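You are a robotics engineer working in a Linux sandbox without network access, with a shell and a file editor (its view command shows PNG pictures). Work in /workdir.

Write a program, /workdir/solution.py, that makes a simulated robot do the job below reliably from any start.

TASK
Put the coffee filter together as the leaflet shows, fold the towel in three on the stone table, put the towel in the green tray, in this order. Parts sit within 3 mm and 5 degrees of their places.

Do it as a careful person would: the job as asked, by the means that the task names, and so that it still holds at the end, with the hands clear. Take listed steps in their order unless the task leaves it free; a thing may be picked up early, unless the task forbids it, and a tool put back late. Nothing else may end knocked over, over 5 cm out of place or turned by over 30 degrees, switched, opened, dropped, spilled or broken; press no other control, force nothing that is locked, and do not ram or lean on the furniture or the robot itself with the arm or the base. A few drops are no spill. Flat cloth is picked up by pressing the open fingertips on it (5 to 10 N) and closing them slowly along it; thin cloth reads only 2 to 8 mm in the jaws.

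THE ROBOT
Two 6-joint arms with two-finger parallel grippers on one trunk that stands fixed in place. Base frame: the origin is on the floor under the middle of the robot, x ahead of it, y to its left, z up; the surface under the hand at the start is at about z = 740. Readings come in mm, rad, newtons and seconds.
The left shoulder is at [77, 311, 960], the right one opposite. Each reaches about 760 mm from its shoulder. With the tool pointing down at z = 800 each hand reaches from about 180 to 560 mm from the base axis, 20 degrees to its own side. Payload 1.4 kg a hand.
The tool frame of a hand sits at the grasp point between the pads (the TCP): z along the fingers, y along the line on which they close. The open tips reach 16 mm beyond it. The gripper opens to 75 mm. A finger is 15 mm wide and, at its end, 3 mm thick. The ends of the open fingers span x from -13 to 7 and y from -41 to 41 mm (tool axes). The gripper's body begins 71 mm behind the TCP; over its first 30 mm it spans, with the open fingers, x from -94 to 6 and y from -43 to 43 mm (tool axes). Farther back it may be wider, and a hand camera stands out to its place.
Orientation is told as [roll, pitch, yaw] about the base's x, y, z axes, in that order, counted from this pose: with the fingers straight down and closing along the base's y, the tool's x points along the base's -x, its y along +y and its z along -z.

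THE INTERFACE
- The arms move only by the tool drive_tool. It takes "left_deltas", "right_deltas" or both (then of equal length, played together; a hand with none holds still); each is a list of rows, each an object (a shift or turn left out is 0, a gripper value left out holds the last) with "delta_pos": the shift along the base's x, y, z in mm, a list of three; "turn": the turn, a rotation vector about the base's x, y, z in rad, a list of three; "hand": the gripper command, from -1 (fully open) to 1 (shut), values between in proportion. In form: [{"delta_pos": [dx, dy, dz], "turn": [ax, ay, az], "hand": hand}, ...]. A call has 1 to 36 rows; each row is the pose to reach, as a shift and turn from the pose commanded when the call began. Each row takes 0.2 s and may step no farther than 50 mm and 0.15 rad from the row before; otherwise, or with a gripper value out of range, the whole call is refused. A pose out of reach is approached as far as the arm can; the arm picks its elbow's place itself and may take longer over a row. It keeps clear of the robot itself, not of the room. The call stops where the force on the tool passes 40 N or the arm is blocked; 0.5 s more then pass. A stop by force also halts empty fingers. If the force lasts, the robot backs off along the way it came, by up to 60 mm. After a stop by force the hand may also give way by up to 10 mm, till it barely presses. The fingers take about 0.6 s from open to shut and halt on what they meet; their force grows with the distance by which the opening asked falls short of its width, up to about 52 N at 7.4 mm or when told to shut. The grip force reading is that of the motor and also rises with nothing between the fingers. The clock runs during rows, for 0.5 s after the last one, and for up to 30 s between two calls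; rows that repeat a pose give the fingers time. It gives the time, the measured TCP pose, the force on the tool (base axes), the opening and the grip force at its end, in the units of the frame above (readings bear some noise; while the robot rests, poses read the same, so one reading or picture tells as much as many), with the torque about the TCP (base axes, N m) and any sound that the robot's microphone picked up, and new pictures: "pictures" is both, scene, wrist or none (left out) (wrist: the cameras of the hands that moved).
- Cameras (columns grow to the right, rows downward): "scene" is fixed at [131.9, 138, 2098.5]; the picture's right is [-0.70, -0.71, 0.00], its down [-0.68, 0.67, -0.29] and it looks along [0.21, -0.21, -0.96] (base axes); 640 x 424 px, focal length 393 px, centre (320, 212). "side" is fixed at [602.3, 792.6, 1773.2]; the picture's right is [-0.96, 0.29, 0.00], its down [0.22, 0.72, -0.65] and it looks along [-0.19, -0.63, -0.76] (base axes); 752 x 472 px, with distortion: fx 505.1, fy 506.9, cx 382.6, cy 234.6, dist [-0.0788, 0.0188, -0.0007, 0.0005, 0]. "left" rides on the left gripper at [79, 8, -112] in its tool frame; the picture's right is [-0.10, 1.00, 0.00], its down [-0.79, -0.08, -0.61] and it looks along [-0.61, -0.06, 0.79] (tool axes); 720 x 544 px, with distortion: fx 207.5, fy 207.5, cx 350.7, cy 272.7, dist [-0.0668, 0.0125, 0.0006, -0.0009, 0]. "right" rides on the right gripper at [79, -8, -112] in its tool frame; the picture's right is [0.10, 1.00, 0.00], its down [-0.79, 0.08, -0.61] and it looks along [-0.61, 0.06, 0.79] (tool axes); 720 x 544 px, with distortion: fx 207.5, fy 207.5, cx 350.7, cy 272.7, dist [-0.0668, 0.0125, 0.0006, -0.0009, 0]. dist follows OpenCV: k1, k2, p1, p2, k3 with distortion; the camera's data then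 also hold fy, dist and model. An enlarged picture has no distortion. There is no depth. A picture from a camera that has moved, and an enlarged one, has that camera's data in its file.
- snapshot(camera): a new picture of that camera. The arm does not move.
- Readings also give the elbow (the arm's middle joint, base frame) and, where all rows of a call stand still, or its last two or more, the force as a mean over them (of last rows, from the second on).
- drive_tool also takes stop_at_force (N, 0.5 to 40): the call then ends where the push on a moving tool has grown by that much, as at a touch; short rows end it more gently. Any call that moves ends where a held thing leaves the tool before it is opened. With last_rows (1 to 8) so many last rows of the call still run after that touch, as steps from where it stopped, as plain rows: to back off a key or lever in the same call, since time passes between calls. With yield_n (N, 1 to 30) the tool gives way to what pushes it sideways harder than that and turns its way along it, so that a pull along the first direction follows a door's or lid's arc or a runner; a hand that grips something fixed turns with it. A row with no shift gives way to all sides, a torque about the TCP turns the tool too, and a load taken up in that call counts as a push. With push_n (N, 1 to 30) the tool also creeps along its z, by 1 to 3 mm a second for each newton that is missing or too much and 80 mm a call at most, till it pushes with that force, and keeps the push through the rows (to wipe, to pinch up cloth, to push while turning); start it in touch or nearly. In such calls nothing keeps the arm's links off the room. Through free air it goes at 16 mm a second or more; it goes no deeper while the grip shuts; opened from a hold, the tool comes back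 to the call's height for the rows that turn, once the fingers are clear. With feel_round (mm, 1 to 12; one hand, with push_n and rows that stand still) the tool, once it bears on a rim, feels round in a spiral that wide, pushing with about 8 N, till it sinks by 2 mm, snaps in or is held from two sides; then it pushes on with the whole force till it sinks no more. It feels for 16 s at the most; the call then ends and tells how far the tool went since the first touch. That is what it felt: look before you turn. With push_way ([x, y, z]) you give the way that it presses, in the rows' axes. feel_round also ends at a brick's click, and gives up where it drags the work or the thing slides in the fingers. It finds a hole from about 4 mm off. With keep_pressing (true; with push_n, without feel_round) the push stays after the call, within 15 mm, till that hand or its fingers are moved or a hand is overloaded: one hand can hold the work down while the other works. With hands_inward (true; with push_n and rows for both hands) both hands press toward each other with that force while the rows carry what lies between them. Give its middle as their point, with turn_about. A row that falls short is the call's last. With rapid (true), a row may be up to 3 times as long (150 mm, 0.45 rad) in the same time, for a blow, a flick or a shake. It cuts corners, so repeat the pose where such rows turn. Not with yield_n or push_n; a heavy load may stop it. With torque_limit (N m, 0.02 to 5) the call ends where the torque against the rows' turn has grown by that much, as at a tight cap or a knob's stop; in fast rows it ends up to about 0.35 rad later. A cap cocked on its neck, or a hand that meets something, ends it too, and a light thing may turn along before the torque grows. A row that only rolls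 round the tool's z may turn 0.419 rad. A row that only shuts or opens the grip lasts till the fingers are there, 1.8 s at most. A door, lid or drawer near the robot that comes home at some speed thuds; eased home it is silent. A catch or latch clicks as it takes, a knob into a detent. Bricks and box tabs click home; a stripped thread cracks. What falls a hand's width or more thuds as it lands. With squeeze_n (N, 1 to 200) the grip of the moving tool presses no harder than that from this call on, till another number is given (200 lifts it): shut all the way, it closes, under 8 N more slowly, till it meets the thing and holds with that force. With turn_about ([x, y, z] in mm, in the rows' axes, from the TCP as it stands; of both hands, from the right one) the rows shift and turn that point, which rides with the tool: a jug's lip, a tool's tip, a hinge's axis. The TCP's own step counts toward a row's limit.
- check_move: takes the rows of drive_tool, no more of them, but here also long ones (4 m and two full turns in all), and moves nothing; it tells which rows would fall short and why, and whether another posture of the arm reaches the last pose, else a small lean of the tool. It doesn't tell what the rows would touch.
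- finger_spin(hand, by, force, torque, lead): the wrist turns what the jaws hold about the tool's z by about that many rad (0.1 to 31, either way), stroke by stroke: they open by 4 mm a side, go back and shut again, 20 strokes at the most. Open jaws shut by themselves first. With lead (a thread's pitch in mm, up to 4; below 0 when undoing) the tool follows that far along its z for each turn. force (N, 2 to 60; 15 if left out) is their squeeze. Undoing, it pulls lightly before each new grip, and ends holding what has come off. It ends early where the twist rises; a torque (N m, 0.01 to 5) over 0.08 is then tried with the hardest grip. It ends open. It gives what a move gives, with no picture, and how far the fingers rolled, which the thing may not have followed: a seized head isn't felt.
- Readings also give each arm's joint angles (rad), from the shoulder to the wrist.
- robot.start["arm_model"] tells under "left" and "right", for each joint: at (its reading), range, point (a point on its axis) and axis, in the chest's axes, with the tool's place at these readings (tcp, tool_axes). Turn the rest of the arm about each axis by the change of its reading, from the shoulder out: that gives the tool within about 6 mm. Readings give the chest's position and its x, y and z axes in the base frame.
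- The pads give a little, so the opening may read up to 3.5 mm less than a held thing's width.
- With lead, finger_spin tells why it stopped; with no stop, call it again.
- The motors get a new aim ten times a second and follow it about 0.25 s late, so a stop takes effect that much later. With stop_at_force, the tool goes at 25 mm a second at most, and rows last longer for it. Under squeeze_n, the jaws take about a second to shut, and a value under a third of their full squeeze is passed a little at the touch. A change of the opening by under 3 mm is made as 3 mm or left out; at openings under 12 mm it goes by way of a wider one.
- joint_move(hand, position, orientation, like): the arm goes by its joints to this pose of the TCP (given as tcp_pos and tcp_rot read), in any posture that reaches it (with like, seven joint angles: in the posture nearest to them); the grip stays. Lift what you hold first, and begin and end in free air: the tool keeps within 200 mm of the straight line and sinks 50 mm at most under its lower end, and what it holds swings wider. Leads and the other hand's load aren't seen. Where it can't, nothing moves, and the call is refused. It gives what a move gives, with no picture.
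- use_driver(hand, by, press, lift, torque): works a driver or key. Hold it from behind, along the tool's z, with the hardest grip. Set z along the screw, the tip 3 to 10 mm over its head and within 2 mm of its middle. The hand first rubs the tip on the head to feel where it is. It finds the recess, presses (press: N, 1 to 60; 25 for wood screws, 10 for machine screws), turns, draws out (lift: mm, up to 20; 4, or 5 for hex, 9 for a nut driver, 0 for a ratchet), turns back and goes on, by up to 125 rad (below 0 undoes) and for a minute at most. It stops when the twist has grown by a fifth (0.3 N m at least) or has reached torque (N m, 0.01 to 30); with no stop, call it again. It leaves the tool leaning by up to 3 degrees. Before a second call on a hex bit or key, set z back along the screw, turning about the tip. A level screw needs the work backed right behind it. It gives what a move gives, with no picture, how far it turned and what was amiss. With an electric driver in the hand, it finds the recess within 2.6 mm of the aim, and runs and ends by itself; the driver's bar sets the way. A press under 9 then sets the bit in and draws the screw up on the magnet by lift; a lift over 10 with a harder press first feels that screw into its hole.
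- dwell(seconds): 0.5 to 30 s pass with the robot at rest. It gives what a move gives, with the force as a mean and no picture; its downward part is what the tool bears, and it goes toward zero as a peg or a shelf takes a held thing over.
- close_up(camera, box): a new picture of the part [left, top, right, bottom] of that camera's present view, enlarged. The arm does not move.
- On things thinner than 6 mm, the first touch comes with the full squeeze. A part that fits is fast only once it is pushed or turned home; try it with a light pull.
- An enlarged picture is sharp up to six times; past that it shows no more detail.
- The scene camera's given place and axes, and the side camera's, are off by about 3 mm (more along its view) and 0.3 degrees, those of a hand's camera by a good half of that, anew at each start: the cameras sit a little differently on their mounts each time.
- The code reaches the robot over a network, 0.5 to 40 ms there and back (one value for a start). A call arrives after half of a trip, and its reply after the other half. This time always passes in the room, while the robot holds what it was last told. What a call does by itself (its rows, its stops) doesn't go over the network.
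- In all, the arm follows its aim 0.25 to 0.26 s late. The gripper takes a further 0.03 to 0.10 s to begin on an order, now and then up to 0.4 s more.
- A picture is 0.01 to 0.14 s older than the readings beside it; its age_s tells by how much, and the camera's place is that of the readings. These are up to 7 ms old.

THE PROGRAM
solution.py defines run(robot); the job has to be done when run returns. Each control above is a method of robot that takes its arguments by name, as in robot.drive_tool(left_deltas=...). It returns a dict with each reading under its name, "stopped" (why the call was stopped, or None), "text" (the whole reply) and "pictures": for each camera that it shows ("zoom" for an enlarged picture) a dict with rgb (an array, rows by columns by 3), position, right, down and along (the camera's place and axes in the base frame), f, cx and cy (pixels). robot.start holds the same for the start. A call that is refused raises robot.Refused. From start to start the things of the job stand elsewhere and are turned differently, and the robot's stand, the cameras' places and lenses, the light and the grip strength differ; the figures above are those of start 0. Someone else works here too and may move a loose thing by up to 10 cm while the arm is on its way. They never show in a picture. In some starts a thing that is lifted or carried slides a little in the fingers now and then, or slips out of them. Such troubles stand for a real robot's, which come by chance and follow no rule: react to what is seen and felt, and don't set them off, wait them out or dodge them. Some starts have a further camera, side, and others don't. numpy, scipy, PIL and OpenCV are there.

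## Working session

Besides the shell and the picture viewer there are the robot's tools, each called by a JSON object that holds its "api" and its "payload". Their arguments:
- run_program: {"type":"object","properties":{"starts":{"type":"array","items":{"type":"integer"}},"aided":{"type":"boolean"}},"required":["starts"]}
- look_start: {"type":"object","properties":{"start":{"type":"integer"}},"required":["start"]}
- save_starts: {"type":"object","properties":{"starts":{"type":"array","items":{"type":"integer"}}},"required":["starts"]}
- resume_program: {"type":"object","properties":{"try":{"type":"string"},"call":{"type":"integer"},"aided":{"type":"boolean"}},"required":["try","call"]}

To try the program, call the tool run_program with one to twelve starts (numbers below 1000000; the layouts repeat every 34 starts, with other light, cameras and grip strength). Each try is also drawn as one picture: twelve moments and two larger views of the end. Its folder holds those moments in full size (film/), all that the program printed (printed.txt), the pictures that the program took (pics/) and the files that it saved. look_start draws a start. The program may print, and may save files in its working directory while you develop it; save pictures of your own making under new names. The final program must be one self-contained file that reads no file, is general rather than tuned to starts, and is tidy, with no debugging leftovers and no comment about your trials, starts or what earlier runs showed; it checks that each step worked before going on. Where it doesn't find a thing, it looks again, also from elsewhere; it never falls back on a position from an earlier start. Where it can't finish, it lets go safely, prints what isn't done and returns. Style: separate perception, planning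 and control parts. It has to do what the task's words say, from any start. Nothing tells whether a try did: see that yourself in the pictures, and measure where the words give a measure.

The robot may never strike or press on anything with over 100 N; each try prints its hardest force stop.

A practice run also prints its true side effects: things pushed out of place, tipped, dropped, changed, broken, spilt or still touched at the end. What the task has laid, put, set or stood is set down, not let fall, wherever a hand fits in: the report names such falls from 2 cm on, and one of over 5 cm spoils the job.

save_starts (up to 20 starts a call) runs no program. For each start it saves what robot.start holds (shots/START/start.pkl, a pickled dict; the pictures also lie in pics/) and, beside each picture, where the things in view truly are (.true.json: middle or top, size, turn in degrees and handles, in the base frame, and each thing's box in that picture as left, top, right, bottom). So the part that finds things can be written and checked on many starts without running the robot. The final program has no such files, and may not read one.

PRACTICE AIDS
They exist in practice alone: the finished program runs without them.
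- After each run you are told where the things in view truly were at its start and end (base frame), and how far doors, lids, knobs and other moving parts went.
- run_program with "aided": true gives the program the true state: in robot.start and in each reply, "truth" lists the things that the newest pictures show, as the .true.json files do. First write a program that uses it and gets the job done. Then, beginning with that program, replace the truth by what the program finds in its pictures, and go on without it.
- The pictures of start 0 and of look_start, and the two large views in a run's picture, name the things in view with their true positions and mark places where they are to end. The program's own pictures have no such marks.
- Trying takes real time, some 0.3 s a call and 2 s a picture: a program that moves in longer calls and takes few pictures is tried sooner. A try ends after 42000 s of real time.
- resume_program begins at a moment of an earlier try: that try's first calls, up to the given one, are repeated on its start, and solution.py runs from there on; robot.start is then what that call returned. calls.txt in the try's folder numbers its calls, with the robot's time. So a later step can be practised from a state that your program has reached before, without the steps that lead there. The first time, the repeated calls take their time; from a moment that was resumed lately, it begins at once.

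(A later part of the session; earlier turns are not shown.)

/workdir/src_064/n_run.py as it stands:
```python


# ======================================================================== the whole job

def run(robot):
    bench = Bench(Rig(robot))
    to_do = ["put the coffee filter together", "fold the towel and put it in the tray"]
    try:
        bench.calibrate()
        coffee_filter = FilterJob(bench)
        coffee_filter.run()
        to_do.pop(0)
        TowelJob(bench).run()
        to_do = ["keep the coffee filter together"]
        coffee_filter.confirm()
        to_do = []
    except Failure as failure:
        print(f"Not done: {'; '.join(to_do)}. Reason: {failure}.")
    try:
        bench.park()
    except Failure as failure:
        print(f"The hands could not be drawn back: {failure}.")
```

```bash
cd /workdir/src; cat g_control.py h_job.py n_run.py
```

```text
# ======================================================================== control

class Arm:
    """One arm: its readings, its true pose and an estimate of the pose last commanded."""

    FRICTION = np.array([0.0015, 0.005, 0.003, 0.013, 0.011, 0.013])

    def __init__(self, side, start):
        self.side, self.sign = side, 1.0 if side == "left" else -1.0
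        self.kinematics = Kinematics(start["arm_model"][side], start["chest position"], start["chest axes"])
        self.errors = ArmErrors(self.kinematics)
        self.lean, self.lead, self.unsure = np.zeros(6), np.zeros(6), True
        self.read(start)
        self.aim = self.pose

    def read(self, reply):
        self.joints = np.array(reply[self.side + "_joint angles"], float)[Kinematics.JOINTS]
        self.read_pose = (np.array(reply[self.side + "_tcp_pos"], float), attitude(*reply[self.side + "_tcp_rot"]))
        self.opening = float(reply[self.side + "_opening"])
        self.force = np.array(reply[self.side + "_contact_force"], float)

    @property
    def angles(self):
        return self.joints + self.errors.shift(self.joints, self.lean)

    @property
    def pose(self):
        return self.kinematics.forward(self.angles)

    def reaches(self, position, axes, margin=0.08):
        """For each pose, whether all joints keep this margin to the ends of their ranges."""
        q = self.kinematics.inverse(position, axes) - self.errors.values[:6]
        low, high = self.kinematics.limits.T
        bent = q[..., 2] > self.kinematics.straight_elbow + 0.2 + 2.5 * margin
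        return bent & np.all((q > low + margin) & (q < high - margin), axis=-1)

    def angles_for(self, position, axes):
        """The true joint angles for a pose, with the fingers leaning outward where only that reaches."""
        hinge = at(-left_of(heading(self.kinematics.bearing(position))), 0)
        choices = Rotation.from_rotvec(np.arange(0.0, 1.0, 0.02)[:, None] * hinge).as_matrix() @ axes
        good = self.reaches(position, choices, 0.0)
        if not good.any():
            raise Failure(f"the {self.side} hand cannot reach {np.round(position).tolist()}")
        return self.kinematics.inverse(position, choices[good.argmax()])

    def reading_for(self, angles, lean):
        return angles - self.errors.shift(angles - self.errors.values[:6], lean)

    def least_tilt(self, point, yaw, own=np.zeros(3), margin=0.08):
        """The least outward tilt at which the tool's point own reaches each point; inf if none does."""
        tilts = np.arange(0.0, 1.55, 0.05)
        axes = attitude(0.0, -tilts, np.asarray(yaw)[..., None])
        good = self.reaches(np.asarray(point)[..., None, :] - axes @ own, axes, margin)
        return np.where(good.any(-1), tilts[good.argmax(-1)], np.inf)

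    def commands(self, path, reversal):
        """Joint commands along a path, each led by the friction that the joint will meet."""
        q, lean, lead, plan = self.angles, self.lean, self.lead, []
        for position, axes, _ in path:
            goal = self.angles_for(position, axes)
            new_lean = np.clip(lean + (goal - q) / (0.001 + 0.15 * self.FRICTION), -1, 1)
            lead = lead + reversal * (new_lean - lean) * self.FRICTION
            q, lean = goal, new_lean
            plan.append((self.reading_for(goal, lean) + lead, lean))
        return plan

    def arrived(self, command, lean, moved, plain):
        """Update the friction estimate after a call that ended at this command."""
        expected = lean * self.FRICTION
        surprise = command - self.joints - expected
        odd = not plain or np.any(abs(surprise) > 0.02 + self.FRICTION)
        self.lean = lean
        self.lead = expected if odd or self.unsure else expected + np.where(moved, 0.5, 1.0) * surprise
        self.unsure = odd


def line(start, position=None, axes=None, opening=None, step=40.0, count=None):
    """Waypoints (position, axes, opening) on the straight way from start."""
    position = start[0] if position is None else np.asarray(position, float)
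    turn = np.zeros(3) if axes is None else rotvec(axes @ start[1].T)
    count = count or int(max(1, np.ceil(norm(position - start[0]) / step), np.ceil(norm(turn) / 0.12)))
    return [(start[0] + (position - start[0]) * i / count, rotation(turn * i / count) @ start[1], opening)
            for i in range(1, count + 1)]


def through(start, poses, step=40.0):
    """Waypoints from start through poses given as (position, axes) or (position, axes, opening)."""
    path = []
    for pose in poses:
        path += line(path[-1] if path else start, *pose, step=step)
    return path


def grip_command(opening):
    return float(np.clip(1 - 2 * opening / FULL_OPENING, -1, 1))


class Rig:
    """The robot's arms and cameras, in true poses."""

    def __init__(self, robot):
        self.robot = robot
        self.arms = {side: Arm(side, robot.start) for side in SIDES}
        self.scene_error = np.zeros(6)
        self.lenses = {name: View(robot.start["pictures"][name]) for name in SIDES + ("scene",)}
        for side, arm in self.arms.items():
            position, axes = arm.read_pose
            self.lenses[side] = self.lenses[side].moved(axes.T, -axes.T @ position)
        self.stopped, self.cut_short, self.still, self.time = None, False, True, 0.0

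    def take(self, reply):
        for arm in self.arms.values():
            arm.read(reply)
        self.cut_short = bool(reply["stopped"]) or "stopped in row" in reply["text"]
        self.stopped, self.still, self.time = reply["stopped"], False, reply["time_s"]

    def rest(self):
        """Let the arms come to rest, so that a picture fits the readings."""
        if not self.still:
            self.take(self.robot.dwell(seconds=0.5))
            self.still = True

    @staticmethod
    def rows(arm, commands, openings):
        p0, r0 = arm.kinematics.forward(arm.joints + arm.lead)
        rows = []
        for command, opening in zip(commands, openings):
            position, axes = arm.kinematics.forward(command)
            rows.append({"delta_pos": (position - p0).tolist(), "turn": rotvec(axes @ r0.T).tolist()})
            if opening is not None:
                rows[-1]["hand"] = grip_command(opening)
        return rows

    def divided(self, plans):
        """Each arm's rows (command, lean, opening), with the steps that are too long divided."""
        plans = {side: [(self.arms[side].joints + self.arms[side].lead, None, None)] + plan
                 for side, plan in plans.items()}
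        sizes = []
        for side, plan in plans.items():
            poses = [self.arms[side].kinematics.forward(entry[0]) for entry in plan]
            sizes.append([max(norm(p1 - p0) / 49, norm(rotvec(r1 @ r0.T)) / 0.147)
                          for (p0, r0), (p1, r1) in zip(poses, poses[1:])])
        parts = [1 if size < 1 else int(np.ceil(1.2 * size)) for size in np.max(sizes, axis=0)]
        return {side: [(a[0] + (b[0] - a[0]) * (k + 1) / n, b[1], b[2])
                       for a, b, n in zip(plan, plan[1:], parts) for k in range(n)] for side, plan in plans.items()}

    def play(self, paths, reversal=1.0, **options):
        """Move the hands together along paths of equal length; tells whether they got to the ends."""
        plans = {side: [(*entry, point[2]) for entry, point in zip(self.arms[side].commands(path, reversal), path)]
                 for side, path in paths.items()}
        whole = True
        while whole and any(plans.values()):
            plans = self.divided(plans)
            count = max(map(len, plans.values()))
            size = int(np.ceil(count / np.ceil(count / 36)))
            whole = self.play_rows({side: plan[:size] for side, plan in plans.items()}, options)
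            plans = {side: plan[size:] for side, plan in plans.items()}
        for side, path in paths.items():
            self.arms[side].aim = path[-1][:2] if whole else self.arms[side].pose
        return whole

    def play_rows(self, plans, options):
        before, whole = {side: self.arms[side].joints for side in plans}, True
        self.drive({side: self.rows(self.arms[side], [row[0] for row in plan], [row[2] for row in plan])
                    for side, plan in plans.items()}, options)
        for side, plan in plans.items():
            arm = self.arms[side]
            short = self.cut_short or norm(arm.kinematics.forward(plan[-1][0])[0] - arm.read_pose[0]) > 25
            command, lean, _ = min(plan, key=lambda row: norm(row[0] - arm.joints)) if short else plan[-1]
            arm.arrived(command, lean, abs(arm.joints - before[side]) > 0.003, not short)
            whole &= not short
        return whole

    def drive(self, rows, options):
        try:
            self.take(self.robot.drive_tool(**{side + "_deltas": rows[side] for side in rows}, **options))
        except self.robot.Refused as refusal:
            raise Failure(f"a move was refused ({refusal})") from refusal

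    def move(self, side, position=None, axes=None, opening=None, step=40.0, **options):
        return self.play({side: line(self.arms[side].aim, position, axes, opening, step)}, **options)

    def move_all(self, poses, step=40.0, **options):
        """Take several hands through their poses, in step with each other from pose to pose."""
        paths = {side: [] for side in poses}
        for goals in zip(*poses.values()):
            starts = {side: paths[side][-1] if paths[side] else self.arms[side].aim for side in poses}
            count = max(len(line(starts[side], *goal, step=step)) for side, goal in zip(poses, goals))
            for side, goal in zip(poses, goals):
                paths[side] += line(starts[side], *goal, count=count)
        return self.play(paths, **options)

    def settle(self, poses, tolerance=1.5, tries=3):
        """Work off what friction has left between the hands and their poses."""
        for _ in range(tries):
            paths = {}
            for side, (position, axes) in poses.items():
                p, r = self.arms[side].pose
                if norm(p - position) > tolerance or norm(rotvec(r @ axes.T)) > 0.012 * tolerance:
                    self.arms[side].unsure = True
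                    self.arms[side].lead = self.arms[side].lean * Arm.FRICTION
                    paths[side] = line((p, r), position, axes, step=15.0)
            if not paths:
                break
            self.play(paths, reversal=0.75)

    def shift(self, side, way, **options):
        """Move a hand by this much from where it truly is, without turning it."""
        start = self.arms[side].pose
        return self.play({side: line(start, start[0] + way, step=10.0)}, **options)

    def nudge(self, side, own, goal, tolerance, tries=4):
        """Bring the tool's point own to the goal with the three stiff joints alone."""
        arm = self.arms[side]
        for attempt in range(tries):
            self.rest()
            position, axes, points, hinges = arm.kinematics.chain(arm.angles)
            point = position + axes @ own
            if norm((goal - point) * [1, 1, 0.6]) < tolerance:
                break
            step = np.linalg.solve(np.cross(hinges[:3], point - points[:3]).T, goal - point)
            self.play({side: [(*arm.kinematics.forward(arm.angles + np.r_[step, 0, 0, 0]), None)]},
                      reversal=0.7 if attempt == 0 else 0.35)

    def stand(self, openings, shifts=None, **options):
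        """Work the fingers through these openings (None holds), with no step of the arms but these small shifts."""
        rows = {side: [{} if w is None else {"hand": grip_command(w)} for w in widths]
                for side, widths in openings.items()}
        for side in shifts or ():
            for row, shift in zip(rows[side], shifts[side]):
                row["delta_pos"] = shift.tolist()
        self.drive(rows, options)
        if "push_n" in options:
            for side in openings:
                arm = self.arms[side]
                arm.aim, arm.unsure = arm.pose, True

    def is_clear(self, paths):
        """Whether the robot itself finds these paths free and in reach."""
        rows = {}
        for side, path in paths.items():
            arm = self.arms[side]
            commands = [command for command, _ in arm.commands(path[::-1][::1 + len(path) // 36][::-1], 0.0)]
            rows[side + "_deltas"] = self.rows(arm, commands, [None] * len(commands))
        try:
            return "short" not in self.robot.check_move(**rows)["text"]
        except self.robot.Refused:
            return False

    def true_view(self, camera, view):
        if camera == "scene":
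            return correct_scene(view, self.scene_error)
        arm = self.arms[camera]
        return arm.errors.correct(view, arm.joints, arm.lean)

    def lens(self, camera):
        """A camera as it now truly stands, without a new picture."""
        if camera == "scene":
            return self.true_view(camera, self.lenses[camera])
        position, axes = self.arms[camera].read_pose
        return self.true_view(camera, self.lenses[camera].moved(axes, position))

    def raw_picture(self, camera):
        self.rest()
        return View(self.robot.snapshot(camera=camera)["pictures"][camera])

    def picture(self, camera):
        return self.true_view(camera, self.raw_picture(camera))

    def close_up(self, camera, points):
        """An enlarged picture that holds these points, as far as the camera sees them."""
        self.rest()
        lens = self.lens(camera)
        pixels = np.clip(lens.project(points), 0, lens.size)
        low, high = pixels.min(0), pixels.max(0)
        half = lens.size * np.clip(np.max((high - low) / lens.size), 1 / 6, 0.95) / 2
        middle = np.clip((low + high) / 2, half, lens.size - half)
        box = [int(round(v)) for v in np.r_[middle - half, middle + half]]
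        return self.true_view(camera, View(self.robot.close_up(camera=camera, box=box)["pictures"]["zoom"]))


def around(point, radius):
    """Points that bound a ball."""
    return np.asarray(point, float) + radius * np.r_[np.eye(3), -np.eye(3)]


# ======================================================================== the job: common steps

SAFE_Z = TRAVEL_Z + FINGERTIP[2]


class Bench:
    """The rig and what is known of the table."""

    def __init__(self, rig):
        self.rig = rig
        self.table, self.slabs, self.posts, self.table_colours = None, {}, [], {}

    @property
    def room(self):
        return Room(self.table, self.slab("tray"), self.slab("board"), self.posts)

    def slab(self, name):
        return Rect(self.slabs[name][:2], self.slabs[name][2], *SLABS[name][0])

    def find_again(self, view):
        """Follow the tray and the board, with what stands on it, in a picture; tells whether one has moved."""
        room, moved = self.room, False
        for name in SLABS:
            place = find_slab(view, name, self.slabs[name])
            if place is not None and not lies_at(Rect(place[:2], place[2], *SLABS[name][0]), self.slab(name), 5):
                place[2] = self.slabs[name][2] + wrap(place[2] - self.slabs[name][2], np.pi)
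                self.slabs[name], moved = place, True
        self.posts = room.with_board(self.slab("board")).posts
        return moved

    def rest_pose(self, side):
        arm = self.rig.arms[side]
        return at(arm.kinematics.base + [115, 30 * arm.sign], 1030), attitude(0.0, -0.35, 0.0)

    def way_up(self, side):
        """A pose straight above the hand, clear of all that stands on the table."""
        arm = self.rig.arms[side]
        position, axes = arm.aim
        if position[2] >= SAFE_Z:
            return position, axes
        return np.array([max(position[0], 270.0), position[1], SAFE_Z]), axes

    def park(self, sides=SIDES):
        """Draw the hands back over the platform, out of the scene camera's view of the table."""
        for turn in range(6):
            away = [side for side in sides if norm(self.rig.arms[side].aim[0] - self.rest_pose(side)[0]) > 20]
            if not away or self.rig.move_all({side: [self.way_up(side), self.rest_pose(side)] for side in away}, 46.0):
                return
            self.part_hands(sideways=turn % 3 < 2)

    def part_hands(self, sideways):
        """Move each hand away from the other arm, or from the other hand, as far as it has room."""
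        for arm, other in itertools.permutations(self.rig.arms.values()):
            position, axes = arm.pose
            across = arm.sign * left_of(heading(other.kinematics.bearing(other.pose[0])))
            way = at(35 * (across if sideways else unit((position - other.pose[0])[:2])), 0 if sideways else 8)
            if self.table is None or self.room.ball_space(arm, arm_balls(arm, position + way, axes)) > 5:
                self.rig.shift(arm.side, way)

    def survey_poses(self, side):
        """Varied hand poses from which the camera sees the tray and the board."""
        arm = self.rig.arms[side]
        middle = np.mean([place[:2] for place in self.slabs.values()], axis=0)
        bearing = np.clip(arm.kinematics.bearing(middle), -0.85, 0.85)
        poses = []
        for swing, reach, z, tilt, turn in ((0.0, 290, 960, 0.05, 0.35), (-0.45, 330, 885, 0.0, -0.3),
                                            (-0.4, 420, 900, 0.0, 0.6), (-0.15, 510, 930, 0.4, 0.9),
                                            (0.1, 490, 940, 0.35, -0.1), (0.15, 400, 885, -0.1, -0.4),
                                            (0.1, 340, 900, 0.0, 0.8)):
            direction = bearing - arm.sign * swing
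            position = at(arm.kinematics.base + reach * heading(direction), z)
            position[0] = max(position[0], 280.0)
            yaw = direction + arm.sign * turn
            tilt = max(tilt, arm.least_tilt(position, yaw, margin=0.15))
            if tilt < 1.0:
                poses.append((position, attitude(0.0, -tilt, yaw)))
        return poses

    def find_slabs(self, scene):
        """Where the tray and the board roughly are: in a scene picture, or else as the hands see them."""
        self.slabs = {name: find_slab(scene, name) for name in SLABS}
        for side, arm in self.rig.arms.items():
            lost = [name for name in SLABS if self.slabs[name] is None]
            if lost:
                self.rig.move(side, at(arm.kinematics.base + [300, 0], 1080), attitude(0.0, -0.4, 0.0), step=46.0)
                view = self.rig.picture(side)
                self.slabs.update({name: find_slab(view, name) for name in lost})
                self.park([side])
        if any(place is None for place in self.slabs.values()):
            raise Failure("the tray or the board is not to be seen")

    def hand_shots(self, side):
        """Pictures from a hand's camera, each with the side, the joint readings and the friction's lean."""
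        arm, shots = self.rig.arms[side], []
        for pose in self.survey_poses(side):
            self.rig.move(side, *pose, step=46.0)
            shots.append((self.rig.raw_picture(side), side, arm.joints, arm.lean))
        self.table_colours[side] = np.median([table_colour(shot[0]) for shot in shots], axis=0)
        self.park([side])
        return shots

    def calibrate(self):
        """Find the tray and the board, and with them the errors of the arms and the scene camera."""
        rig = self.rig
        self.park()
        for _ in range(3):
            scene = rig.raw_picture("scene")
            self.table_colours["scene"] = table_colour(scene)
            self.find_slabs(scene)
            errors, rig.scene_error, self.slabs, misfit = calibrate(
                {side: arm.kinematics for side, arm in rig.arms.items()}, [scene],
                self.hand_shots("left") + self.hand_shots("right"), self.slabs)
            if all(len(gaps) > 30 and np.median(gaps) < 1.5 for gaps in misfit.values()):
                break
        else:
            raise Failure("the cameras do not agree on where things are")
        for side, arm in rig.arms.items():
            arm.errors = errors[side]
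            arm.aim = arm.pose
        self.table = table_frame(self.slab("tray"), self.slab("board"))


# ======================================================================== the whole job

def attempt(step, task):
    """Do a step; tells whether it has worked, and says what is left undone if not."""
    try:
        step()
    except Failure as failure:
        print(f"Not done: {task}. Reason: {failure}.")
        return False
    return True


def run(robot):
    bench = Bench(Rig(robot))
    towel_task = "fold the towel and put it in the tray"
    whole_task = f"put the coffee filter together, {towel_task}"
    if attempt(bench.calibrate, whole_task):
        coffee_filter = FilterJob(bench)
        if attempt(coffee_filter.run, whole_task):
            towel = TowelJob(bench)
            attempt(towel.run, towel_task)
            attempt(towel.return_board, "put the board back in its place")
            attempt(coffee_filter.confirm, "keep the coffee filter together")
    attempt(bench.park, "draw the hands back")
```

```bash
cd /workdir/src; cat l_filter_job.py
```

```text
# ======================================================================== the job: the filter

def best_worth(row):
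    return max(map(by_worth, row.values()), default=-np.inf)


def best_part(row):
    return max(row.values(), key=by_worth)[1]


class FilterJob:
    """Stack the chamber on the cup, lower the plunger into it and put the lid on."""

    ORDER = (CUP, CHAMBER, PLUNGER, LID)
    TOPS = (None, CUP, CHAMBER, CHAMBER, LID)
    COCKED = 0.11

    def __init__(self, bench):
        self.bench, self.rig = bench, bench.rig
        self.planner = FilterPlanner(bench.room, self.rig.arms)
        self.arm = self.planner.arm
        self.side = self.arm.side
        self.loose, self.cup, self.built, self.sitings, self.carried = {}, None, 0, 0, None

    def run(self):
        troubles = 0
        for _ in range(20):
            try:
                if not self.loose:
                    self.survey()
                if self.built < 4 and not self.advance():
                    self.loose = {}
            except Failure:
                self.put_down()
                self.loose, troubles = {}, troubles + 1
                if troubles > 2:
                    raise
            if self.built == 4:
                self.bench.posts = [self.top().post()]
                return
        raise Failure(f"the {self.ORDER[self.built].name} does not go into its place")

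    def confirm(self):
        """See that the stack still stands whole, and put its lid back if that has come off."""
        self.planner.room = self.bench.room
        self.cup.centre[:2] += np.subtract(self.bench.posts[0], self.top().post())[:2]
        top = self.top()
        if not any(self.in_place(LID, self.look_at(top, 9.0)) for _ in self.viewpoints(top.centre, 3)):
            self.loose, self.built = {}, 3
            self.run()

    def advance(self):
        """Bring the next part to its place, or nearer to it; tells whether all is still known."""
        planner = self.planner
        part = next((part for part in self.loose.values() if part.lies), self.loose.get(self.ORDER[self.built]))
        if part is None:
            return False
        if part.lies:
            return self.stand_up(part)
        others = self.others(part.kind)
        if part.kind is CUP:
            fit_to_build = planner.can_build(part, others)
            limit = np.inf if not fit_to_build else -1 if self.sitings > 1 else planner.drawback(part) - 25
            move = self.relocation(part, lambda cup: planner.drawback(cup) < limit and planner.can_build(cup, others))
            if move or not fit_to_build:
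                moved = self.relocate(part, move)
                self.sitings += moved
                return moved
            self.book(part)
            return True
        goal = seated(part.kind, self.cup)
        attitudes = self.grasp(part, goal)
        if attitudes is None:
            return self.relocate(part, self.relocation(part, lambda spot: len(planner.grasps(spot, goal, others)) > 8))
        return self.add(part, *attitudes)

    # ---- what stands where

    def top(self):
        return seated(self.TOPS[self.built], self.cup)

    def others(self, kind):
        return [part for part in self.loose.values() if part.kind is not kind] + ([self.top()] if self.built else [])

    def safe_z(self):
        return max([part.post()[3] for part in self.others(None)] + [BOARD_Z + CHAMBER.height + 8]) + 22

    def restack(self, top):
        """Take the place of the whole stack from that of its top part."""
        self.cup = Part(CUP, top.point(CUP.level - top.kind.seat), top.axis)

    def book(self, top):
        self.loose.pop(self.ORDER[self.built], None)
        self.built += 1
        self.restack(top)

    def look(self, middle, radius):
        return Sight(self.rig.close_up(self.side, around(middle, radius)), self.bench.table_colours[self.side])

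    def look_at(self, part, reach):
        return self.look(part.centre, part.kind.radius + reach + 12).track(part, reach, 4.0, 0.1)

    def viewpoints(self, point, count):
        """Take the hand to one place after another from which it sees a point."""
        for route in itertools.islice(self.planner.look_routes(point, self.safe_z() + 25, self.others(None)), count):
            if self.rig.play(route.paths({self.side: FULL_OPENING})):
                yield

    def sightings(self):
        """Rays to round steel faces: from the scene camera, from the hand at several places, and farther afield."""
        board, table, colours = self.planner.board, self.bench.table, self.bench.table_colours
        self.bench.park()
        scene = Sight(self.rig.close_up("scene", around(at(board.middle, BOARD_Z), 250)), colours["scene"])
        yield scene.view.position, scene.discs(board.middle, 280, table)
        for along in (-110, 0, 110):
            for _ in self.viewpoints(at(board.point(along, 0), BOARD_Z + 70), 1):
                sight = Sight(self.rig.picture(self.side), colours[self.side])
                yield sight.view.position, sight.discs(board.middle, 280, table)
        self.bench.park()
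        scene = Sight(self.rig.picture("scene"), colours["scene"])
        yield scene.view.position, scene.discs(table.middle, 560, table)

    def identify(self, eye, ray, roles):
        """For each role (a kind and the height of its foot), the worth and the fit of the round face on a ray."""
        guesses = [Part(kind, eye + ray * (BOARD_Z - 2 + foot + kind.level - eye[2]) / ray[2]) for kind, foot in roles]
        middle = np.mean([guess.centre for guess in guesses], axis=0)
        rows = []
        for _ in self.viewpoints(middle, 3):
            sight = self.look(middle, 80)
            fits = [sight.track(guess, 11.0, 8.0, 0.25) for guess in guesses]
            rows.append({role: (self.planner.likeness(part, role[1]), part) for role, part in zip(roles, fits)})
            if best_worth(rows[-1]) > 0.6 or len(rows) > 1 and max(part.seen for part in fits) < 0.15:
                break
        return max(rows, key=best_worth, default={})

    def identify_fallen(self, eye, ray, roles):
        """The same for a tube that lies on its side, and for the lid on its back."""
        middle, row = eye + ray * (BOARD_Z + 35 - eye[2]) / ray[2], {role: (-1.0, None) for role in roles}
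        sights, ground = [self.look(middle, 80) for _ in self.viewpoints(middle, 5)], self.planner.ground(middle)
        for kind, foot in roles:
            if len(sights) > 2 and not foot and kind is not PLUNGER:
                part = upturned_lid(sights, middle, ground) if kind is LID else lying_tube(kind, sights, middle, ground)
                row[kind, foot] = part.seen - (0.08 if kind is LID else 0.32), part
        return row

    def roles(self, built):
        """What is to be seen when so many parts are in place: the loose ones and the top of the stack."""
        top = [(self.TOPS[built], self.TOPS[built].seat)] if built else []
        return [(kind, 0.0) for kind in self.ORDER[built:]] + top

    def survey(self):
        """Find the loose parts and the stack, on which the next part may have come to lie, or which may be down."""
        states = [self.built, self.built + 1, 0] if self.built > 1 else [0, 2] if self.built else [0]
        roles, rows = list(dict.fromkeys(role for built in states for role in self.roles(built))), []
        for eye, rays in self.sightings():
            for identify, doubt in ((self.identify, 0.3), (self.identify_fallen, 0.6)):
                for ray in rays:
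                    known = [row for row in rows if best_part(row).shines_on(eye, ray)]
                    if all(best_worth(row) < doubt and not best_part(row).lies for row in known):
                        found = identify(eye, ray, roles)
                        if best_worth(found) > 0.3:
                            rows = [row for row in rows if not any(row is other for other in known)] + [found]
                        if self.adopt(states[0], rows):
                            return
                if any(self.adopt(built, rows) for built in states[1:]):
                    return
        raise Failure("a part of the filter is not to be found")

    def adopt(self, built, rows):
        """Take it that so many parts are in place, if the faces found bear that out."""
        roles = self.roles(built)
        choices = [[row[role] for row, role in zip(order, roles)] for order in itertools.permutations(rows, len(roles))]
        best = max(choices, key=lambda choice: sum(map(by_worth, choice)), default=None)
        if best is None or min(map(by_worth, best)) < 0.2:
            return False
        parts = [part for _, part in best]
        cocked = built and parts[-1].kind is CHAMBER and parts[-1].tilt > self.COCKED
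        if built > self.built and not cocked and not self.shows(self.ORDER[built - 1], parts[-1]):
            return False
        if cocked or built > self.built and not self.sits_right(parts[-1]):
            self.built = self.ORDER.index(parts[-1].kind)
            self.loose, self.cup = {part.kind: part for part in parts}, self.planner.standing(CUP, parts[-1].point(0))
            return True
        self.loose, self.built = {part.kind: part for part in parts[:4 - built]}, built
        if built:
            self.restack(parts[-1])
        return True

    def sits_right(self, top):
        """Whether the top of the stack is level and at its height."""
        ground = max(self.planner.ground(top.centre), self.cup.point(0)[2])
        slant = min(top.tilt, max(norm(top.axis - self.cup.axis), top.tilt - 0.05))
        return top.seen >= 0.5 and slant <= 0.06 and top.point(-top.kind.seat)[2] <= ground + 5

    def shows(self, kind, top):
        """Whether the knob of the lid or the plunger, if that was added last, is seen at the top of the stack."""
        if kind is LID:
            places = itertools.chain([None], self.viewpoints(top.centre, 2))
            return any(self.look(top.centre, 45).knob_contrast(top) > 0.15 for _ in places)
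        plunger = Part(PLUNGER, top.point(PLUNGER.seat + PLUNGER.level - CHAMBER.seat), top.axis)
        sights = (self.look(top.centre, 45) for _ in self.viewpoints(top.centre, 2))
        return kind in TUBES or any(sight.shows_knob(plunger) for sight in sights)

    def in_place(self, kind, top):
        return self.sits_right(top) and self.shows(kind, top)

    # ---- handling

    def pad(self):
        position, axes = self.arm.pose
        return position + axes @ PAD

    def placed(self, held):
        position, axes = self.arm.pose
        return held.moved(axes, position)

    def gripped(self, part):
        position, axes = self.arm.pose
        return part.moved(axes.T, -axes.T @ position)

    def holding(self, kind):
        return abs(self.arm.opening - kind.grip_width + 1.5) < 4

    def travel(self, position, axes, hanging, opening=None):
        """Go over all parts to a pose, with something that hangs this far below the TCP."""
        z = self.safe_z() + hanging
        start, first_axes = self.arm.aim
        poses = [(at(start, max(z, start[2])), first_axes), (at(position, max(z, position[2])), axes, opening),
                 (position, axes)]
        return self.rig.play({self.side: through(self.arm.aim, poses)})

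    def grip(self, part, approach):
        """Come in from this offset, shut the fingers on a part and lift it; gives it in the tool's frame."""
        rig, side, grip = self.rig, self.side, part.point(part.kind.grip_level)
        rig.nudge(side, PAD, grip + approach, 1.5)
        rig.shift(side, grip - self.pad(), stop_at_force=12.0)
        rig.nudge(side, PAD, grip, 1.2, 3)
        held, self.carried = self.gripped(part), part.kind
        rig.stand({side: [0.0]}, squeeze_n=20.0)
        rig.stand({side: [0.0] * 2}, squeeze_n=45.0)
        rig.shift(side, 20 * unit(approach))
        return held

    def pick(self, part, axes):
        """Take a part and lift it; gives it in the tool's frame, or None."""
        kind, rig, side = part.kind, self.rig, self.side
        self.travel(part.point(kind.height + 22) - axes @ PAD, axes, 20, jaw_width(kind))
        found = self.look_at(part, 9.0)
        if found.seen < 0.5:
            rig.shift(side, (self.safe_z() + 25 - self.pad()[2]) * UP)
            fits = (self.look_at(part, 9.0) for _ in self.viewpoints(part.centre, 2))
            found = next((other for other in fits if other.seen >= 0.5), None)
            if found is None:
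                return None
            self.travel(found.point(kind.height + 22) - axes @ PAD, axes, 20, jaw_width(kind))
        held = self.in_hand(self.grip(found, (kind.height + 22 - kind.grip_level) * found.axis), 5.0)
        if held is None or not is_firm(held):
            self.put_down()
            return None
        return held

    def in_hand(self, held, reach, sight=None):
        """The held part anew in the tool's frame, or None if the hand has lost it."""
        if not self.holding(held.kind):
            return None
        sight, bore = sight or self.look(self.placed(held).centre, 50), held.kind in TUBES
        found = sight.track(self.placed(held), reach, reach, reach / 30, bore=bore)
        if found.seen < 0.5:
            fits = [sight.track(self.placed(guess), 5.0, 5.0, 0.15, bore=bore) for guess in slips(held)]
            found = max([found] + [part for part in fits if part.seen > 0.5], key=lambda part: part.seen)
        return self.gripped(found) if found.seen > 0.35 else held

    def release(self, kind):
        """Open the fingers and draw them up, clear of all parts."""
        self.rig.stand({self.side: [20.0 if kind is PLUNGER else jaw_width(kind)] * 2})
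        self.carried = None
        self.rig.shift(self.side, max(self.safe_z() + 12 - self.pad()[2], kind.height - kind.grip_level + 25) * UP)

    def put_down(self):
        """Lower what the hand still holds till it stands on something, and let go."""
        if self.carried:
            if self.holding(self.carried):
                self.rig.shift(self.side, (TABLE_Z + self.carried.grip_level - self.pad()[2]) * UP, stop_at_force=10.0)
            self.release(self.carried)

    def set_down(self, held, axes, goal):
        """Stand the held part on a free spot; tells whether it stands there."""
        if norm(goal.centre - self.placed(held).centre) > 70:
            self.travel(goal.point(32) - axes @ held.point(0), axes, held.kind.grip_level + 12)
            held = self.in_hand(held, 4.0) or held
        if self.holding(held.kind):
            axes = turn_onto(axes @ held.axis, UP) @ axes if axes[2, 2] < -0.65 else axes
            self.rig.move(self.side, goal.point(14) - axes @ held.point(0), axes, step=15.0)
            self.rig.nudge(self.side, held.point(0), goal.point(10), 2.0)
            self.rig.shift(self.side, -13 * UP, stop_at_force=10.0)
        self.release(held.kind)
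        self.loose[held.kind] = self.look_at(goal, 8.0)
        return self.loose[held.kind].seen > 0.5

    def grasp(self, part, goal):
        """The best attitudes for taking a part to its goal that the robot itself finds free, or None."""
        for take, give in self.planner.grasps(part, goal, self.others(part.kind))[:30]:
            grip = part.point(part.kind.grip_level - 3) - take @ PAD
            if self.rig.is_clear({self.side: [(at(grip, SAFE_Z), take, None), (grip, take, None)]}):
                return take, give
        return None

    def relocation(self, part, suits):
        """The first spot that suits a part, with the attitudes that take it there, or None."""
        spots = filter(suits, self.planner.spots(part, self.others(part.kind)))
        for spot in itertools.islice(spots, 0, 40, 4):
            attitudes = self.grasp(part, spot)
            if attitudes:
                return spot, *attitudes
        return None

    def relocate(self, part, move):
        """Take a part to a spot or, with no such move, a neighbour out of its way; tells whether that went well."""
        neighbours = sorted((other for other in self.loose.values() if other is not part and not other.lies),
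                            key=lambda other: norm(other.centre - part.centre))
        place = part.post()[:2]
        while move is None:
            if not neighbours or norm(neighbours[0].centre[:2] - place) > 130:
                raise Failure("the hand has no room to take a part of the filter")
            part = neighbours.pop(0)
            move = self.relocation(part, lambda spot: norm(spot.centre[:2] - place) > 135)
        spot, take, give = move
        held = self.pick(part, take)
        return held is not None and self.set_down(held, give, spot)

    def stand_up(self, part):
        """Set a fallen part on its foot, or lay it where that can be done. It then has to be found anew."""
        kind, z = part.kind, self.safe_z() + 50
        grip = part.point(kind.grip_level)
        for take, give, goal in self.planner.rightings(part, self.others(kind))[:30]:
            poses = [(at(point, level) - axes @ PAD, axes) for point, level, axes in (
                (grip, z, take), (grip, grip[2], take), (grip, z, take), (goal, z, give), (goal, goal[2], give))]
            if self.rig.is_clear({self.side: through(self.arm.aim, poses, 80.0)}):
                break
        else:
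            return self.relocate(part, None)
        self.travel(grip + 45 * UP - take @ PAD, take, 50, FULL_OPENING)
        self.grip(part, 45 * UP)
        if self.holding(kind):
            self.travel(goal + 20 * UP - give @ PAD, give, 50)
            self.rig.nudge(self.side, PAD, goal + 14 * UP, 2.0)
            self.rig.shift(self.side, -22 * UP, stop_at_force=10.0)
        self.release(kind)
        return False

    def hover(self, held, axes, under, offset):
        """Bring the held part's foot to this offset from the stack's rim, and fit both anew.

        None stands for a part that is lost from the hand or from sight.
        """
        far = offset[2] > 15
        leeway = (9.0, 2.0, 0.01, 1.4) if far else (2.5, 0.7, 0.01, 1.1) if offset[2] > 0 else (3.0, 2.0, 0.03, 2.2)
        self.rig.move(self.side, under.centre + offset - axes @ held.point(0), axes, step=15.0)
        for _ in range(3):
            self.rig.nudge(self.side, held.point(0), under.centre + offset, 2.5 if far else 0.9)
            if not self.holding(held.kind):
                return None, under
            rise = max(offset[2] + held.kind.level, 0) / 2
            sight = self.look(under.centre + rise * UP, 44 + rise / 2)
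            if far or held.kind is CHAMBER:
                held = self.in_hand(held, 4.0, sight)
            under = sight.track(under, *leeway)
            if under.seen < 0.4 or far and under.tilt > self.COCKED or not is_firm(held):
                return held, None
            if far or norm((self.placed(held).point(0) - under.centre - offset)[:2]) < 1.0:
                break
        return held, under

    def slip_on(self, held, axes, under):
        """Lean the chamber or the lid, dip its low edge into the rim, sweep that to the wall and lower it."""
        out, up = unit(at(-axes[:2, 0], 0)), under.axis
        held, under = self.hover(held, rotation(0.09 * np.cross(UP, out)) @ axes, under, 6 * up - 4.5 * out)
        if held is not None and under is not None:
            for depth, ahead, tries in ((0.3, -4.5, 2), (1.0, 2.5, 4), (5.5, 2.5, 2)):
                self.rig.nudge(self.side, held.point(0), under.centre - depth * up + ahead * out, 1.3, tries)
            held = self.in_hand(held, 3.0)
        return held, under

    def lower_into(self, held, axes, under):
        """Lower the plunger down the middle of the chamber till it is just over the floor."""
        held, under = self.hover(held, axes, under, 5 * under.axis)
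        if held is not None and under is not None:
            floor = (PLUNGER.seat - CHAMBER.seat - CHAMBER.height) * under.axis
            self.rig.nudge(self.side, held.point(0), under.centre - 7 * under.axis, 1.5, 2)
            for depth in (0.5, 0.85, 0.85):
                way = under.centre + depth * floor - self.placed(held).point(0)
                if way[2] < -3:
                    self.rig.shift(self.side, way, stop_at_force=12.0)
            if (self.placed(held).point(0) - under.centre - floor)[2] < 15:
                held, found = self.hover(held, self.arm.aim[1], under, floor + 4 * under.axis)
                under = found or under
        return held, under

    def add(self, part, take, give):
        """Take a loose part and seat it on the stack; tells whether all is still known."""
        kind, held, under = part.kind, self.pick(part, take), self.top()
        if held is None:
            return False
        del self.loose[kind]
        self.travel(under.centre + 28 * UP - give @ held.point(0), give, kind.grip_level + 12)
        for attempt in range(5):
            held, under = self.hover(held, turn_onto(give @ held.axis, under.axis) @ give, under, 28 * UP)
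            if held is None or under is None:
                break
            self.restack(under)
            if self.built == 1 and attempt and not self.planner.stands_firm(self.cup):
                break
            insert = self.lower_into if kind is PLUNGER else self.slip_on
            held, under = insert(held, turn_onto(give @ held.axis, under.axis) @ give, under)
            if held is None or under is None:
                break
            self.restack(under)
            error = self.placed(held).point(0) - seated(kind, self.cup).point(0)
            ahead = error[:2] @ unit(-give[:2, 0])
            if error[2] < 8 if kind is PLUNGER else error[2] < 4.5 + attempt / 2 and ahead > -1:
                return self.leave(kind)
            self.rig.shift(self.side, (under.centre[2] + 20 - self.placed(held).point(0)[2]) * UP)
        spots = self.planner.spots(part, self.others(kind))
        if self.holding(kind) and spots:
            self.rig.shift(self.side, 25 * UP)
            self.set_down(held, take, spots[0])
        self.put_down()
        return False

    def leave(self, kind):
        """Let go of a part on the stack and see how it sits; one that sits badly counts as loose again."""
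        self.release(kind)
        top = self.look_at(seated(self.TOPS[self.built + 1], self.cup), 9.0)
        if self.in_place(kind, top):
            self.book(top)
            return True
        self.loose[kind] = top
        return top.seen > 0.5 and kind is not PLUNGER
```

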